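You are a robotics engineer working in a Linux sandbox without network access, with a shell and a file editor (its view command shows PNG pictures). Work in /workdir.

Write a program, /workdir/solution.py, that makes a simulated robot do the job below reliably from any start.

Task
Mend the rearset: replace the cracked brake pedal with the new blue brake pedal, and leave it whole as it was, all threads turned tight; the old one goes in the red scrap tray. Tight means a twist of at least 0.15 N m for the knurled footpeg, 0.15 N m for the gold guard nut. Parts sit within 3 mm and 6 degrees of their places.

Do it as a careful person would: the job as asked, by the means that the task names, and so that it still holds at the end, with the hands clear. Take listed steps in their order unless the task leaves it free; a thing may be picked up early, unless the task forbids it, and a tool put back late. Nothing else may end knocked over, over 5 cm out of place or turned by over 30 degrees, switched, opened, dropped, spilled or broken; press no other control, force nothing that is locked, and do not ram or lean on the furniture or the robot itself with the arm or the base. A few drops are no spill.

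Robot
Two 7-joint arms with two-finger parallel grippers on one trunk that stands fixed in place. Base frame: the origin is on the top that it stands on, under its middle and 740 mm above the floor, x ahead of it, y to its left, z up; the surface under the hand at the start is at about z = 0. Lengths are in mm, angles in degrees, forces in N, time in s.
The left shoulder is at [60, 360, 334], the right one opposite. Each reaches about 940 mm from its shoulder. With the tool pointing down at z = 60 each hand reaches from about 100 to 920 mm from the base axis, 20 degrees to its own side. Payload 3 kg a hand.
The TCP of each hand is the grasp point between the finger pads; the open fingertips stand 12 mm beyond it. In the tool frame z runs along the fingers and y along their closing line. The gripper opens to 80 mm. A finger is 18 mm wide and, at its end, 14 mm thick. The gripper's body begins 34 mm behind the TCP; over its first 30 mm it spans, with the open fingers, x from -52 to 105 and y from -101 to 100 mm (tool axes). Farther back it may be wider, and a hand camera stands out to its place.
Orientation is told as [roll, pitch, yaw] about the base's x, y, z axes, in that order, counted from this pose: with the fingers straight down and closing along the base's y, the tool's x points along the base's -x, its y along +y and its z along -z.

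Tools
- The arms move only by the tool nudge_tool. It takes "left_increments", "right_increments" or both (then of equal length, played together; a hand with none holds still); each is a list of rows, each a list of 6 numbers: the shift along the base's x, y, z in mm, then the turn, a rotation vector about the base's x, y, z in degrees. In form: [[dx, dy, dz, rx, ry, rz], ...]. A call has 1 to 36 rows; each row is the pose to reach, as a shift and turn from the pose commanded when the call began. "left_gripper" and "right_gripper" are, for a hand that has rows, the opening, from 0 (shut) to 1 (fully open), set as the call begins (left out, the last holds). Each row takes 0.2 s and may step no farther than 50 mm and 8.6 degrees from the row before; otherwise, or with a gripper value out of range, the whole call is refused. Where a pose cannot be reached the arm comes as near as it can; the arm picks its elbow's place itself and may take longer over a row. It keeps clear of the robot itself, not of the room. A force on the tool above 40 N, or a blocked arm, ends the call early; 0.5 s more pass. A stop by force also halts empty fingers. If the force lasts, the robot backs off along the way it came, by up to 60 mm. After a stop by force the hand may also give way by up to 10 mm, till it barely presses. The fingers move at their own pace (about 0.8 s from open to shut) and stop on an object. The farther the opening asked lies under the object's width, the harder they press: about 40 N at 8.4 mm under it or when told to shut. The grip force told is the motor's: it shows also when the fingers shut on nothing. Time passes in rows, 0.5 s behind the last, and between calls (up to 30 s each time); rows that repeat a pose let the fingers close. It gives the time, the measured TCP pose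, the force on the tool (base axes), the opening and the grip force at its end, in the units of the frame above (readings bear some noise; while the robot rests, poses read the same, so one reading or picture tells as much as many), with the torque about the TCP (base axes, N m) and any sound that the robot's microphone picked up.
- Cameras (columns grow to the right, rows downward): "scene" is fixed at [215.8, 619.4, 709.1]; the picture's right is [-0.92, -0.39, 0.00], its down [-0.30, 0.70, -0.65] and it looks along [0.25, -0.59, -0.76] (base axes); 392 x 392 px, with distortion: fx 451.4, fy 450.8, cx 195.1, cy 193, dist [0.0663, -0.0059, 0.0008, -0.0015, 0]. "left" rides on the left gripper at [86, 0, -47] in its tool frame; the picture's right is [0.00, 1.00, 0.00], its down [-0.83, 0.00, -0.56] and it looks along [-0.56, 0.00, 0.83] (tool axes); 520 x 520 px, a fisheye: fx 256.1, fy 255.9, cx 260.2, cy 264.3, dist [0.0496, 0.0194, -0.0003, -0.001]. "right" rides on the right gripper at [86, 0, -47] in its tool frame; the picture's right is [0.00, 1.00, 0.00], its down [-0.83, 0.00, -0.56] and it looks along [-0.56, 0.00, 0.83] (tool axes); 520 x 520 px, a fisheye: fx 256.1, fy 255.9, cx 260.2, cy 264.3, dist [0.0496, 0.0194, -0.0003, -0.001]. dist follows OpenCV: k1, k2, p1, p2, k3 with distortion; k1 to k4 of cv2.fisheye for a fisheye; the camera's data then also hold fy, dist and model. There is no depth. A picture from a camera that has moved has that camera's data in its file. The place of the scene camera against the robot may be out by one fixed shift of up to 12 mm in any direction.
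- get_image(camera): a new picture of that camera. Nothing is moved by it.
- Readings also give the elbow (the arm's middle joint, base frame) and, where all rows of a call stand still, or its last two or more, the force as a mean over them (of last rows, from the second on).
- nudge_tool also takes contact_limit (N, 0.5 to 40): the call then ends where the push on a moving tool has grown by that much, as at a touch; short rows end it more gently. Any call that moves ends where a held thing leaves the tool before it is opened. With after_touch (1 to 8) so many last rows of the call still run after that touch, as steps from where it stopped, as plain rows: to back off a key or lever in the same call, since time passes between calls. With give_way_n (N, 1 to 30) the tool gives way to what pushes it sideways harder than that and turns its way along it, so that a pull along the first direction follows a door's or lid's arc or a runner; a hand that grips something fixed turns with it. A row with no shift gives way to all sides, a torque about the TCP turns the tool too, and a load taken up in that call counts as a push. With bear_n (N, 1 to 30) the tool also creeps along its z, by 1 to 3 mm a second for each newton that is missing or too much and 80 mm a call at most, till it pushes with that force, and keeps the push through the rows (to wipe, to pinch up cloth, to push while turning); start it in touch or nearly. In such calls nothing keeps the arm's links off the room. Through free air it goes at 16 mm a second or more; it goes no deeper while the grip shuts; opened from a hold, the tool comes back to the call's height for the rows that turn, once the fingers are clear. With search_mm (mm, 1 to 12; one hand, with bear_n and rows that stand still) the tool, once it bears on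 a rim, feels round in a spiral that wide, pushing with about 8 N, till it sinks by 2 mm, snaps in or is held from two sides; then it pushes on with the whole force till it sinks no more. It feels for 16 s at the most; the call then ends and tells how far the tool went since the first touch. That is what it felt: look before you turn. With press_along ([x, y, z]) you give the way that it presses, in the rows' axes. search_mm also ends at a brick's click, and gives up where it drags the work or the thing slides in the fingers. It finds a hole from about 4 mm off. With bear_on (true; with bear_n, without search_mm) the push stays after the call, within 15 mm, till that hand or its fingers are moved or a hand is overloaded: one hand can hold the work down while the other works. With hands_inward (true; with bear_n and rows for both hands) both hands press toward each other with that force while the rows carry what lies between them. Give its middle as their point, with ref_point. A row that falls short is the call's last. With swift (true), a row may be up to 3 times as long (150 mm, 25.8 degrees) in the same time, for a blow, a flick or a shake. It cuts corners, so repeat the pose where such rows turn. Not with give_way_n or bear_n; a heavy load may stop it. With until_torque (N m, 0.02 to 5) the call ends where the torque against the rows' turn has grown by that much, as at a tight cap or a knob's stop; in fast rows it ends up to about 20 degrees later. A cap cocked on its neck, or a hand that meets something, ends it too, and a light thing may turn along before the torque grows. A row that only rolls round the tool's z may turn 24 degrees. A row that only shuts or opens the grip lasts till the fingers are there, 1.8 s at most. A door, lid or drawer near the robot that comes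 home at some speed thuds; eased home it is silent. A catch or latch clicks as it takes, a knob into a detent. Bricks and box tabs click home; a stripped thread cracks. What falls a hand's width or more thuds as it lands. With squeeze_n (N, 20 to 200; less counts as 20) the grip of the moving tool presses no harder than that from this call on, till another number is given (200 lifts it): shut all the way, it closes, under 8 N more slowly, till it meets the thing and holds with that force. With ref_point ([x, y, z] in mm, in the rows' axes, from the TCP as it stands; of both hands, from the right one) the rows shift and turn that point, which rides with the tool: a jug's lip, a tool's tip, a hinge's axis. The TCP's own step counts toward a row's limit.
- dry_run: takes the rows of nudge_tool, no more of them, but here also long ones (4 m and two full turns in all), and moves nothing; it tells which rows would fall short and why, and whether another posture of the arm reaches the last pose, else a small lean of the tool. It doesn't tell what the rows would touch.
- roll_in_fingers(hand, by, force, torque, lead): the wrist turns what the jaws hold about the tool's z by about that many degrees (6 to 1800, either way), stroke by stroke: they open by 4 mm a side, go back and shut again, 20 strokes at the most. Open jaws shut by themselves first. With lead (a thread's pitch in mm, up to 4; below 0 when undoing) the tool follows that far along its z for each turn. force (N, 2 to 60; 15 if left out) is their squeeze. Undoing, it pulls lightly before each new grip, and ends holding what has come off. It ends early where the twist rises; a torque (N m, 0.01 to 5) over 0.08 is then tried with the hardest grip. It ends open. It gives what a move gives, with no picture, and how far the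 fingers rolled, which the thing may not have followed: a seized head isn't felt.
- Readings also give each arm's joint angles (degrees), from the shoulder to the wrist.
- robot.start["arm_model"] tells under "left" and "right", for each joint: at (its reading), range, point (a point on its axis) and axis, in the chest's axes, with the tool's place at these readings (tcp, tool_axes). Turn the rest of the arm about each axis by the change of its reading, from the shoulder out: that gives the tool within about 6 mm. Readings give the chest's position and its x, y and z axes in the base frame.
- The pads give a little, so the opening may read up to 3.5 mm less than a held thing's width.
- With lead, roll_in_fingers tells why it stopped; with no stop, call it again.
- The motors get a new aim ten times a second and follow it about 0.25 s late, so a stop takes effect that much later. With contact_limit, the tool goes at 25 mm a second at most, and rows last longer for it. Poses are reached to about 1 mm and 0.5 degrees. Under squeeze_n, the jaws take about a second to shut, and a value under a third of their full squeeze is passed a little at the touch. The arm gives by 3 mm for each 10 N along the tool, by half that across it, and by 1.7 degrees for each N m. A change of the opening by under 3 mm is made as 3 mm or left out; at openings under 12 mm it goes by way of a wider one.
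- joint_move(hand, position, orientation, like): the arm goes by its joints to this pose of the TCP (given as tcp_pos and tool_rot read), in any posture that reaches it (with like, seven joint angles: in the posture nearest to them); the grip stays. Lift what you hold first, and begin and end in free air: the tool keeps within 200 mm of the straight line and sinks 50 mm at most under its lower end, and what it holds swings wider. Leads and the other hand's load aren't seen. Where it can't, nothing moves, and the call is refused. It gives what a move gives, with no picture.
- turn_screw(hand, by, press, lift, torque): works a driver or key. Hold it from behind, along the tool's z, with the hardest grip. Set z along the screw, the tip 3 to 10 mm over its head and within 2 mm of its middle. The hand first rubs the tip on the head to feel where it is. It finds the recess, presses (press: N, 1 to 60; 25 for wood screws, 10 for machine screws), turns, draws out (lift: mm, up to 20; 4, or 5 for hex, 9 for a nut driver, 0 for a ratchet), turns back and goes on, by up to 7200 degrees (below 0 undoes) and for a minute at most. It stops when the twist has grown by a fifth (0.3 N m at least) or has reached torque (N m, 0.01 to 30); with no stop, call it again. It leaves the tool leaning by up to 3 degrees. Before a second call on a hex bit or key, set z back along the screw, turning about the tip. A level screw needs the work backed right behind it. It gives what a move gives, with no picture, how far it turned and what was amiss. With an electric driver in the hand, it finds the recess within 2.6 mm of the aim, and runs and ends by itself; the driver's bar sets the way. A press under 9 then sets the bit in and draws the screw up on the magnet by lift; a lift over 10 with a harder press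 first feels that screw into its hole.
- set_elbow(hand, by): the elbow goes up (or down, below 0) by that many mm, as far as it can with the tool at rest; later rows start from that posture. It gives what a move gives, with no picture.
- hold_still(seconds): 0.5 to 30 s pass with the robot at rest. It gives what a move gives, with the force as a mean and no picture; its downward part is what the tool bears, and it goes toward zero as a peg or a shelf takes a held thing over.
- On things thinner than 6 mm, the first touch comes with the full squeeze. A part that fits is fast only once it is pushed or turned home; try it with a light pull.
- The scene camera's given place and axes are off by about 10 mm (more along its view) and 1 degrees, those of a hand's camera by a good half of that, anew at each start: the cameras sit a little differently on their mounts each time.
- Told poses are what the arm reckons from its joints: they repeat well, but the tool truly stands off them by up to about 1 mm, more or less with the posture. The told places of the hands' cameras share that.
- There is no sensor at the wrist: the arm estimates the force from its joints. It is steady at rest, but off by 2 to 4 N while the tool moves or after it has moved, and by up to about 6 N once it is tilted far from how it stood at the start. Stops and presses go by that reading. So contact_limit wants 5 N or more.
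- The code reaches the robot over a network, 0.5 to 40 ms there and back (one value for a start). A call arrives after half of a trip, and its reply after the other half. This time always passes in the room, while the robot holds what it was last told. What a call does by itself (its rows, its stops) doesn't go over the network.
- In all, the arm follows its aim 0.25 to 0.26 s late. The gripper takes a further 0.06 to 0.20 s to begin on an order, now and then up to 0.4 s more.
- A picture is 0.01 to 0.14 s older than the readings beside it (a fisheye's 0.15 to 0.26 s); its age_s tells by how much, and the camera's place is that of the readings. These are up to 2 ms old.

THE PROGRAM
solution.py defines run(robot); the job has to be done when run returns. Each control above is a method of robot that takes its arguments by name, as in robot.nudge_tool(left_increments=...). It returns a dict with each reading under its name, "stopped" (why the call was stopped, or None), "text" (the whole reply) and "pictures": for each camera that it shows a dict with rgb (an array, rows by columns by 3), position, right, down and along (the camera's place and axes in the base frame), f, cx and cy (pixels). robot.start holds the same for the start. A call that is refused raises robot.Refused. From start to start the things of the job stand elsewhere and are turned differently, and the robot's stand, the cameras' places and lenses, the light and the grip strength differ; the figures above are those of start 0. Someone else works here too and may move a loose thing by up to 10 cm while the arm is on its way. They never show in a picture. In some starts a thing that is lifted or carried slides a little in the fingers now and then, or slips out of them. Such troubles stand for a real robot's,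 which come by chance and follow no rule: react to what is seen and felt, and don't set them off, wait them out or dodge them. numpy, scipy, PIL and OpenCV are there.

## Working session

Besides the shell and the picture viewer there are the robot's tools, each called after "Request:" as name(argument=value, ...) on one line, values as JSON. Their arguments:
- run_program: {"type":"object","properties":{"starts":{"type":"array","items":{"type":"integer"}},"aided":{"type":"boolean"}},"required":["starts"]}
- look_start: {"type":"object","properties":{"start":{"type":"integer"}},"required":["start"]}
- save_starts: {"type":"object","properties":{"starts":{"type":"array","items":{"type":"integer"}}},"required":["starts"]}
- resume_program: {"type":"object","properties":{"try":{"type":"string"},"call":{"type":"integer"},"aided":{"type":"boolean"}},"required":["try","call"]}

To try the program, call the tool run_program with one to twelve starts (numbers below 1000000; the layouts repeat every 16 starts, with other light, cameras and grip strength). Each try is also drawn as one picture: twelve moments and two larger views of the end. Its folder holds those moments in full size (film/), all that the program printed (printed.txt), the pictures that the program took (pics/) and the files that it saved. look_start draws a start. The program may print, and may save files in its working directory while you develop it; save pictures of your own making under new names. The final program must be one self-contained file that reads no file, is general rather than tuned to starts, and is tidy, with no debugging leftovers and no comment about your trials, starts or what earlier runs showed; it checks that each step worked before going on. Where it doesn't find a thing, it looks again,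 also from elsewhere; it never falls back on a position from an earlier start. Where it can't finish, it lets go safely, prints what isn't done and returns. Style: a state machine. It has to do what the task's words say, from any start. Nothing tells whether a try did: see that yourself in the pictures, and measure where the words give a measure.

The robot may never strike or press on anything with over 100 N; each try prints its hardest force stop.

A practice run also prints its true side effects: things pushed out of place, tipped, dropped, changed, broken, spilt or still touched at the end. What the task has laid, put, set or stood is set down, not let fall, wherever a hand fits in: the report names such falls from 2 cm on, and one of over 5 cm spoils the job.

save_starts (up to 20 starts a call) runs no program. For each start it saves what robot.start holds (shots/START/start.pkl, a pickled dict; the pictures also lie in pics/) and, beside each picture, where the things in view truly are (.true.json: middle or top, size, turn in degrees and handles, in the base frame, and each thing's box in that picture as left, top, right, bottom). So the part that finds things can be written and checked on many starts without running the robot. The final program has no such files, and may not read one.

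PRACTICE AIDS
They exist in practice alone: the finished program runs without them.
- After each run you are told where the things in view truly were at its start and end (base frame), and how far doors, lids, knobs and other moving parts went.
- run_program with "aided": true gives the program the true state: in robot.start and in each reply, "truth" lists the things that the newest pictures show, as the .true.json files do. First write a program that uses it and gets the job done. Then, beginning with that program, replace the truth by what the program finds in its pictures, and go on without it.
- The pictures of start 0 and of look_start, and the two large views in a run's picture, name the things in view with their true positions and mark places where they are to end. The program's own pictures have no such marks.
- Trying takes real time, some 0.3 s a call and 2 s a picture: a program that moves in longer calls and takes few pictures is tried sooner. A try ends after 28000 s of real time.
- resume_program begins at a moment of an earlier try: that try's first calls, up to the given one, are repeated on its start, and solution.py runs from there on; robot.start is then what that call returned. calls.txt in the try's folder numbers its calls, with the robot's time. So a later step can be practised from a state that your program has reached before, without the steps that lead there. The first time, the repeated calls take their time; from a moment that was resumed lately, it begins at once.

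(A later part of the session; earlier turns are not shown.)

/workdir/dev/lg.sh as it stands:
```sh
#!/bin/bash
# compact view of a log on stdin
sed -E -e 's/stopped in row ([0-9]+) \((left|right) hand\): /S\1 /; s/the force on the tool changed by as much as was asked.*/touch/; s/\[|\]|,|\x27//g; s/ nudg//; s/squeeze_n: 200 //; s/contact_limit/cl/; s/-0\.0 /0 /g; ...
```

```bash
cd /workdir; sed -n 1,400p runs/013_start13/log.txt | dev/lg.sh 200 | sed -n 60,200p
```

```text
 68 105 L 3x0 0 -8.3 0.2 0.2 0 {cl: 9} -> 176.7 -65.1 102.4 -0.1 -0.2 150.3 F -0.6 0.2 0 op 40.9 j 44 10 28 148 -12 23 -126 
 69 106 L 1x0 0 0 0 0 0 {gripper: 0} -> 176.8 -65.1 102.4 0 -0.2 150.4 F -0.4 0.4 -0.1 op 22.6 j 44 10 28 148 -12 23 -126 
 = left footpeg jig pose 176.48 -64.83 47 0 0 -100.74 grip 0 0 55.4 -0.1 -0.2 -108.96 goal None None cpu 0
 T footpeg 176 -64 87 -101 tilt 0 47 127 inhand 1.2 -0.6 -15.4 108.6
UNSCREW footpeg t=106
 70 107 L 2x0 0 0 0 0 0 -> 176.8 -65.1 102.4 0 -0.2 150.4 F -0.3 0.4 0.1 op 22.6 j 44 10 28 148 -12 23 -126 
 71 177 L roll {by: -1800 lead: -1.5 force: 35} -> 176.1 -65 107.6 -0.6 -0.2 31.5 F 0.6 1.1 -1.5 op 35.4 j 60 8 14 149 -6 22 111 {fingers rolled: -961 strokes: 7}
 72 182 L 23x0 0 0 0 0 -160.8 -> 176.1 -65.3 107.5 -0.6 -0.2 -129 F -1.3 1.1 0.2 op 35.4 j 36 10 36 148 -14 24 -44 
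 73 185 L 12x0 0.3 0.1 0 0 -80.7 -> 175.9 -64.3 107.3 -0.8 0 150.1 F 0.6 0.1 0.6 op 35.4 j 24 13 47 148 -23 26 -118 
 74 236 L roll {by: -1800 lead: -1.5 force: 35} -> 176.1 -65.1 115.1 0.4 -0.3 20.4 F -0.6 0 -1 op 22.3 j 53 7 21 148 -7 25 100 it has come off its thread and is still held {fingers rolled: -770 stroke
 75 237 L 1x0 0 0 0 0 0 {gripper: 0} -> 176.1 -65.1 115.1 0.4 -0.3 20.4 F -0.6 -0.1 -1 op 22.3 j 53 7 21 148 -7 25 100 
 T footpeg 175 -65 99 -175 tilt 1 58 139 inhand -1.1 0.4 -16.1 164.6
LIFT footpeg t=237
 76 238 L 4x0 0 15.3 0 0 0 {cl: 15} -> 176 -65.6 131.5 0.4 -0.3 20.4 F -0.9 -0.2 -1.2 op 22.3 j 53 5 21 148 -4 28 98 
 T footpeg 175 -65 115 -175 tilt 1 75 155 inhand -0.8 0.8 -16.5 164.6
 78 PIC left
CARRY footpeg t=239
 79 240 L 2x0 0 10.3 0 0 0 -> 175.9 -65.6 141.4 0.4 -0.3 20.4 F -0.7 -0.4 -1.2 op 22.3 j 53 3 22 148 -3 29 97 
 80 245 L 23x114.4 -9.4 0 -0.2 0.5 -163.3 -> 290.8 -75.1 141 0 -0.4 -142.6 F -1.7 -0.7 -1.4 op 22.3 j 31 11 30 139 -10 32 -74 
 81 248 L 10x49.2 5.1 0.5 0.1 -0.2 -67.1 -> 339.5 -70.2 142.1 0.1 -0.2 150.4 F 1.1 -0.2 -1.2 op 22.3 j 18 16 38 134 -16 35 -141 
 82 249 L 3x0.5 0.2 -72.7 0.2 -0.1 -0.1 -> 340.1 -69.6 68.8 0.1 -0.2 149.9 F -0.2 0 -0.9 op 22.3 j 26 26 28 133 -27 27 -134 
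 = left footpeg hand pose 176.48 -64.83 47 0 0 -100.74 grip 0 0 55.4 -0.1 -0.2 -108.96 goal 340 -70 0 0 0 -100.74 table cpu 0
 T footpeg 340 -70 52 -45 tilt 1 12 93 inhand -0.2 0.4 -16.8 165.1
 84 PIC left
LAY footpeg t=250
 85 253 L 20x-0.1 -0.4 -23.5 0.2 -0.1 0.4 {cl: 6} -> 340.2 -70.3 56.8 -0.4 0 149.9 F -0.2 -0.1 0.6 op 22.3 j 27 28 26 132 -29 26 -132 S14 touch
 T footpeg 340 -70 40 -45 tilt 1 0 80 inhand 0.3 -0. -16.8 165.1
RELEASE footpeg t=253
 86 254 L 1x0 0 0 0 0 0 {gripper: 0.51} -> 340.2 -70.3 56.7 -0.4 0 150.4 F 0.6 0.2 -0.2 op 41.2 j 27 28 26 132 -29 26 -132 
 87 255 L 4x0 0 45 0 0 0 -> 340.4 -70.1 101.6 -0.4 0 150.4 F 0.4 -0.3 0.3 op 41.2 j 23 21 32 134 -23 30 -136 
 T footpeg 340 -70 40 -45 tilt 0 0 80 inhand 0.4 0.5 -61.6 164.6
PLAN footpeg t=255
 = left guard nut 1 jig pose 235.9 -0.83 59 0 0 -100.69 grip 0 0 15 0 0 -105 goal 340 -70 0 0 0 -100.74 table cpu 0
GRASP guard nut 1 t=255
 88 257 L 1x0 0 0 0 0 0 {gripper: 0.48} -> 340.4 -70.1 101.6 -0.4 0 150.4 F 0.4 -0.2 0.2 op 38.3 j 23 21 32 134 -23 30 -136 
 89 258 L 2x0 0 12.4 0 0 0 -> 340.2 -69.8 113.5 -0.4 0 150.4 F 0.5 -0.1 -0.3 op 38.3 j 22 19 33 134 -21 32 -138 
 90 259 L 5x-104.7 69.1 0.5 -0.4 0.2 10.5 -> 235.5 -0.6 114.8 0 0 160.6 F 1.5 0.4 -0.2 op 38.3 j 20 3 43 156 -5 22 -132 
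 91 261 L 9x0 -0.1 -32.8 0 0 0.3 {cl: 9} -> 235.5 -1.5 81.9 0 -0.1 161.1 F -0.1 0.6 -0.2 op 38.3 j 24 11 35 155 -21 18 -120 
 92 262 L 2x0 0.8 -7.9 0 -0.1 -0.2 {cl: 9} -> 234.9 -0.5 73.9 0 -0.1 161.1 F -1.2 1.4 0.3 op 38.3 j 26 12 33 154 -24 16 -118 
 93 264 L 1x0 0 0 0 0 0 {gripper: 0} -> 234.9 -0.4 73.8 0 -0.1 161 F -0.7 0.3 0.5 op 20.9 j 26 12 33 154 -24 16 -118 
 = left guard nut 1 jig pose 235.47 -0.7 59 0 0 -100.74 grip 0 0 14.9 0 -0.1 -98.16 goal 340 -70 0 0 0 -100.74 table cpu 0
 T nut 235 0 67 -101 tilt 0 59 74 inhand 0. -0.4 -6.8 98
 T nut 232 -51 66 -101 tilt 0 59 74 inhand -13.7 48.8 -7.8 98
UNSCREW guard nut 1 t=264
 94 265 L 2x0 0 0 0 0 -0.1 -> 234.9 -0.4 73.8 0 -0.1 161 F -1.2 2 0.8 op 20.9 j 26 12 33 154 -24 16 -118 
 95 334 L roll {by: -1800 lead: -1 force: 35} -> 235.2 -0.8 76.3 0.3 0 80.5 F 0.6 0.6 -1.5 op 32.8 j 118 15 -47 153 36 20 118 {fingers rolled: -1000 strokes: 6}
 96 339 L 23x0 0 0 0 0 -161.9 -> 235.6 -1 76.8 0.4 -0.1 -81.4 F 0.5 -0.9 0.3 op 32.8 j 90 10 -22 155 13 16 -26 
 97 343 L 17x-0.4 0.2 -0.5 0.2 0 -117.7 -> 234.7 -0.8 76 0 0.4 161.2 F -1 1.2 -1.3 op 32.8 j 66 9 -2 156 0 15 -135 
 98 410 L roll {by: -1800 lead: -1 force: 35} -> 235.2 -0.4 78.9 0.2 -0.7 80.7 F -1.4 0.1 0.2 op 31.9 j 123 16 -51 153 37 21 119 {fingers rolled: -1000 strokes: 6}
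 99 415 L 23x0 0 0 0 0 -162 -> 235.2 -0.6 79.1 0.4 -0.7 -81.2 F -1.2 -0.1 -0.2 op 31.9 j 89 10 -22 156 13 15 -26 
 100 419 L 17x0 0.2 -0.2 0.2 0.2 -117.9 -> 235.6 -0.1 79.1 -0.1 -0.6 161 F -0.2 0.7 -0.5 op 31.9 j 69 9 -5 155 4 16 -138 
 101 430 L roll {by: -1800 lead: -1 force: 35} -> 235.5 -0.1 84.2 0.8 -0.2 80.7 F 0.6 -0.1 -1.3 op 20 j 125 15 -54 153 36 22 119 it has come off its thread and is still held {fingers rolled: -280 stro
 102 431 L 1x0 0 0 0 0 0 {gripper: 0} -> 235.6 -0.1 84.2 0.8 -0.2 80.8 F 0.5 -0.2 -1.4 op 20 j 125 15 -54 153 36 22 119 
 T nut 235 0 77 13 tilt 1 70 85 inhand -0. 0.5 -7.2 -67.8
 T nut 232 -51 66 -101 tilt 0 59 74 inhand -50.9 -4.8 -18. 178.2
LIFT guard nut 1 t=431
 103 432 L 3x0 0 10 0 0 0 {cl: 15} -> 235.9 0 95 0.8 -0.2 80.8 F 0.1 0 0.1 op 20 j 133 15 -62 154 36 24 119 
 T nut 236 0 88 13 tilt 1 80 96 inhand -0. -0.2 -7. -67.8
 T nut 232 -51 66 -101 tilt 0 59 74 inhand -51.1 -4.7 -28.8 178.2
 105 PIC left
CARRY guard nut 1 t=433
 106 434 L 2x0 0 2.2 0 0 0 -> 235.7 0 96.8 0.8 -0.2 80.7 F 0 -0.3 -0.4 op 20 j 134 14 -63 154 35 24 120 
 107 438 L 19x184.3 70 0.3 -1 -0.2 -129.6 -> 419.8 70.3 96.5 0.1 -0.1 -48.7 F -1.3 1 0.1 op 20 j 77 16 -35 144 22 25 -25 
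 108 439 L 3x0.2 -0.3 -67.6 -0.1 0.1 -0.2 -> 419.7 69.6 29.6 0 -0.3 -49.1 F -1.3 1 -2.1 op 20 j 69 27 -24 140 38 18 -38 
 = left guard nut 1 hand pose 235.47 -0.7 59 0 0 -100.74 grip 0 0 14.9 0 -0.1 -98.16 goal 420 70 0 0 0 49.26 table cpu 0
 T nut 419 70 23 -117 tilt 1 15 30 inhand -0.8 -0.3 -6.6 -67.9
 T nut 232 -51 66 -101 tilt 0 59 74 inhand -31.5 -220.8 36.6 -51.9
 110 PIC left
LAY guard nut 1 t=440
 111 444 L 21x0.4 0.4 -24.5 0.2 0.1 0.2 {cl: 6} -> 420.3 69.3 14.4 -0.1 -0.3 -49.1 F -0.8 -0.1 -2.3 op 20 j 67 30 -21 139 40 16 -39 S15 touch
 T nut 420 70 8 -117 tilt 0 0 15 inhand -0.8 0.2 -6.4 -67.9
 T nut 232 -51 66 -101 tilt 0 59 74 inhand -32.1 -221.2 51.4 -51.9
RELEASE guard nut 1 t=444
 112 445 L 1x0 0 0 0 0 0 {gripper: 0.48} -> 420.3 69.3 14.3 0 0.2 -49.1 F -0.6 0.6 -2.1 op 38.9 j 67 30 -22 139 39 17 -39 
 113 446 L 4x0 0 45 0 0 0 -> 420.4 70.3 59.6 0 0.2 -49.1 F 1.6 1.3 -0.5 op 38.9 j 73 22 -29 142 31 21 -32 
 T nut 420 70 8 -117 tilt 0 0 15 inhand 0.1 -0.5 -51.6 -67.9
 T nut 232 -51 66 -101 tilt 0 59 74 inhand -31.7 -221.8 6.3 -51.9
PLAN guard nut 1 t=446
 = left guard nut 2 jig pose 232.52 -51.07 59 0 0 -100.69 grip 0 0 15 0 0 45 goal 420 70 0 0 0 49.26 table cpu 0
GRASP guard nut 2 t=446
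 114 447 L 3x0 0 54.4 0 0 0 -> 420 70.1 113.4 0 0.2 -49.1 F 1.3 1 -0.4 op 38.9 j 80 13 -38 144 18 27 -23 
 115 452 L 22x-188 -121 0.6 -0.2 0.2 -153.2 -> 232.5 -51.1 114 -0.3 -0.3 158.1 F 0.6 -1 -0.6 op 38.9 j 80 8 -12 148 4 25 -137 
 116 455 L 9x-0.5 0.2 -32 -0.4 -0.2 -0.4 {cl: 9} -> 232.5 -50.8 83 -0.1 0.1 157.7 F -1 1.1 -1 op 38.9 j 78 13 -10 147 6 20 -140 
 117 456 L 3x-0.5 -0.1 -9 -0.1 0.1 0 {cl: 9} -> 231.2 -51 73.1 0.3 -0.1 157.7 F -1.3 1.2 0.4 op 38.9 j 77 15 -9 147 8 18 -141 
 118 457 L 1x0 0 0 0 0 0 {gripper: 0} -> 231.3 -51 73.1 0.3 -0.2 157.6 F -1.2 1 0.4 op 20.9 j 77 15 -9 147 8 18 -141 
 = left guard nut 2 jig pose 232.04 -50.94 59 0 0 -100.74 grip 0 0 14.1 0.3 -0.1 -101.56 goal 420 70 0 0 0 49.26 table cpu 0
 T nut 420 70 8 -117 tilt 0 0 15 inhand -128.6 -184.1 -63.7 85.4
 T nut 232 -51 67 -101 tilt 0 59 74 inhand -0.7 -0.3 -6.1 101.4
UNSCREW guard nut 2 t=457
 119 458 L 2x0 0 0 0 0 0 -> 231.3 -51 73.1 0.2 -0.2 157.6 F -1.3 1.8 1.7 op 20.9 j 77 15 -9 147 8 18 -141 
 120 522 L roll {by: -1800 lead: -1 force: 35} -> 231.5 -51.3 75.3 -0.1 0.6 78.1 F 0.4 0.8 -0.8 op 32.8 j 114 20 -41 146 36 22 119 {fingers rolled: -1000 strokes: 6}
 121 528 L 23x0 0 0 0 0 -162.4 -> 231.3 -51.8 75.2 0 0.5 -83.9 F -0.7 0 -1.6 op 32.8 j 86 15 -17 147 12 20 -25 
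 122 532 L 17x0.2 0.5 0.1 0.2 0 -118.5 -> 231.8 -50.8 75.4 -0.3 0.8 157.4 F 0.6 -1.6 -0.4 op 32.8 j 62 14 4 148 -6 18 -130 
 123 597 L roll {by: -1800 lead: -1 force: 35} -> 231.8 -51.1 78.4 0 -0.8 68 F -1.3 0.3 -0.5 op 32.8 j 104 17 -33 146 24 22 119 {fingers rolled: -990 strokes: 6}
 124 602 L 23x0 0 0 0 0 -160.7 -> 232 -51.4 78.6 -0.2 -0.8 -92.8 F -1.4 0.5 0.5 op 32.8 j 72 14 -4 148 4 18 -29 
 125 606 L 16x-0.2 0.3 -0.2 -0.2 -0.1 -109.5 -> 231.1 -50.7 78 0 -0.7 157.5 F 0 -0.5 -0.2 op 32.8 j 53 14 13 147 -8 20 -130 
 126 616 L roll {by: -1800 lead: -1 force: 35} -> 232.7 -50.6 83.9 0.5 0.1 67.6 F 0.6 0.4 -0.5 op 20 j 100 15 -30 147 21 22 119 it has come off its thread and is still held {fingers rolled: -270 strok
 127 617 L 1x0 0 0 0 0 0 {gripper: 0} -> 232.8 -50.6 83.9 0.5 0.1 67.6 F 0.6 0.3 -0.5 op 20 j 100 15 -30 147 21 22 119 
 T nut 420 70 8 -117 tilt 0 0 15 inhand 183. -127.8 -74.5 175.4
 T nut 232 -51 78 0 tilt 1 70 86 inhand -0.7 0.5 -5.9 -67.6
LIFT guard nut 2 t=617
 128 618 L 3x0 0 10 0 0 0 {cl: 15} -> 232.4 -50.4 94 0.5 0.1 67.6 F 0.7 0.4 -0.8 op 20 j 107 14 -36 147 22 24 118 
 T nut 420 70 8 -117 tilt 0 0 15 inhand 183. -128.3 -84.6 175.4
 T nut 232 -51 88 0 tilt 1 80 96 inhand -0.7 0.1 -6. -67.6
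 130 PIC left
CARRY guard nut 2 t=619
 131 620 L 2x0 0 2.3 0 0 0 -> 232.6 -50.2 95.7 0.5 0.1 67.6 F 0.6 0.1 -1.7 op 20 j 107 14 -37 147 22 24 119 
 132 625 L 23x147.7 102.1 0.3 -0.2 -0.1 -164.9 -> 380.1 50.9 96.2 0.5 0 -97.3 F -0.6 1.2 -0.4 op 20 j 63 11 -17 148 8 21 -59 
 133 628 L 13x59.9 79.1 0 0.1 0.2 -90 -> 440.2 130.8 96.2 0.3 -0.2 172.7 F -0.3 0.1 -1.6 op 20 j 40 10 -8 148 5 22 -160 
 134 630 L 3x-0.2 -0.8 -68.1 0 -0.1 0 -> 439.7 130.2 28 0.4 -0.1 172.8 F 0.5 0.8 -2.2 op 20 j 36 23 -4 146 9 12 -163 
 = left guard nut 2 hand pose 232.04 -50.94 59 0 0 -100.74 grip 0 0 14.1 0.3 -0.1 -101.56 goal 440 130 0 0 0 -85.74 table cpu 0.1
 T nut 420 70 8 -117 tilt 0 0 15 inhand 12. 62.1 -20.5 70.2
 T nut 440 130 22 105 tilt 1 14 30 inhand -0.3 0.1 -6. -67.8
 136 PIC left
LAY guard nut 2 t=631
 137 634 L 21x0.3 -0.2 -24 0.1 -0.1 -0.1 {cl: 6} -> 440.6 129.7 13.7 0.3 -0.2 172.8 F 1.2 0 -2.1 op 20 j 36 25 -3 145 9 10 -163 S17 touch
 T nut 420 70 8 -117 tilt 0 0 15 inhand 12.9 61.8 -6.1 70.2
 T nut 441 130 8 105 tilt 1 0 15 inhand -0.4 -0.4 -5.7 -67.8
RELEASE guard nut 2 t=634
 138 635 L 1x0 0 0 0 0 0 {gripper: 0.48} -> 440.3 129.5 13.5 0.1 0 172.8 F 0.9 0.5 -1.7 op 38.9 j 36 25 -3 145 9 10 -162 
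 139 637 L 4x0 0 45 0 0 0 -> 440.1 129.7 58.5 0.1 0.1 172.8 F 0.9 0.7 -0.5 op 38.9 j 37 17 -5 147 6 16 -160 
 T nut 420 70 8 -117 tilt 0 0 15 inhand 12.5 61.7 -50.6 70.2
 T nut 441 130 8 105 tilt 0 0 15 inhand -0.8 -0.5 -50.5 -67.8
PLAN guard nut 2 t=637
 = left heel guard jig pose 191.79 -2.68 54 0 0 -100.69 grip 0 0 19 0 0 0 goal 440 130 0 0 0 -85.74 table cpu 0.1
GRASP heel guard t=637
 140 638 L 1x0 0 0 0 0 0 {gripper: 0.37} -> 440.1 129.7 58.4 0.1 0 172.8 F 1 0.6 -0.6 op 29 j 37 17 -5 147 6 16 -160 
 141 639 L 3x0 0 54.6 0 0 0 -> 439.7 130 113.8 0.1 0.1 172.8 F 1.1 1.1 -0.2 op 29 j 38 8 -6 148 2 24 -158 
 142 642 L 13x-248.3 -132.5 -0.8 0 0.2 86.5 -> 192.1 -2.5 112.5 -0.1 -0.3 -100.7 F -0.6 -0.9 0 op 29 j 63 0 7 159 0 20 -31 
 143 644 L 8x-0.7 0 -31.5 0.3 -0.2 0 {cl: 9} -> 191 -2.8 81.2 0.2 0.1 -100.8 F 0 -0.2 1.3 op 29 j 63 7 6 158 -4 15 -28 
 144 645 L 3x0.4 0.3 -8.2 -0.1 0.2 0.1 {cl: 9} -> 191 -2.5 72.5 0.2 0.1 -100.8 F -1 -0.5 1.3 op 29 j 67 9 2 158 -3 13 -29 
 145 646 L 1x0 0 0 0 0 0 {gripper: 0} -> 191 -2.5 72.6 0.2 0.1 -100.8 F -1 -0.6 1.1 op 11.3 j 67 9 2 158 -2 13 -29 
 = left heel guard jig pose 191.36 -2.51 54 0 0 -100.74 grip 0.06 0 18.5 0.2 0.1 0 goal 440 130 0 0 0 -85.74 table cpu 0
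 T heel 212 -19 64 -101 tilt 0 54 73 inhand 12.3 23.7 -8.7 -0.2
LIFT heel guard t=646
 146 648 L 6x0 0 20.9 0 0 0 {cl: 15} -> 190.9 -2.3 93.5 0.2 0.1 -100.8 F 1 -0.3 -1.6 op 11.3 j 67 4 3 159 -2 17 -30 
 T heel 213 -19 85 -101 tilt 0 75 94 inhand 12.3 24.8 -8.6 -0.2
 148 PIC left
CARRY heel guard t=649
 149 650 L 2x0 0 7.1 0 0 0 -> 191 -2.4 100.2 0.2 0.1 -100.8 F 0.2 0.7 -1.4 op 11.3 j 67 3 3 159 -1 18 -30 
 150 653 L 12x269.1 192.4 0.3 0 0 75.1 -> 460.9 190.6 101.1 -0.1 0.2 -25.7 F 0.8 -0.2 -1 op 11.3 j 42 9 -18 150 8 22 -8 
```

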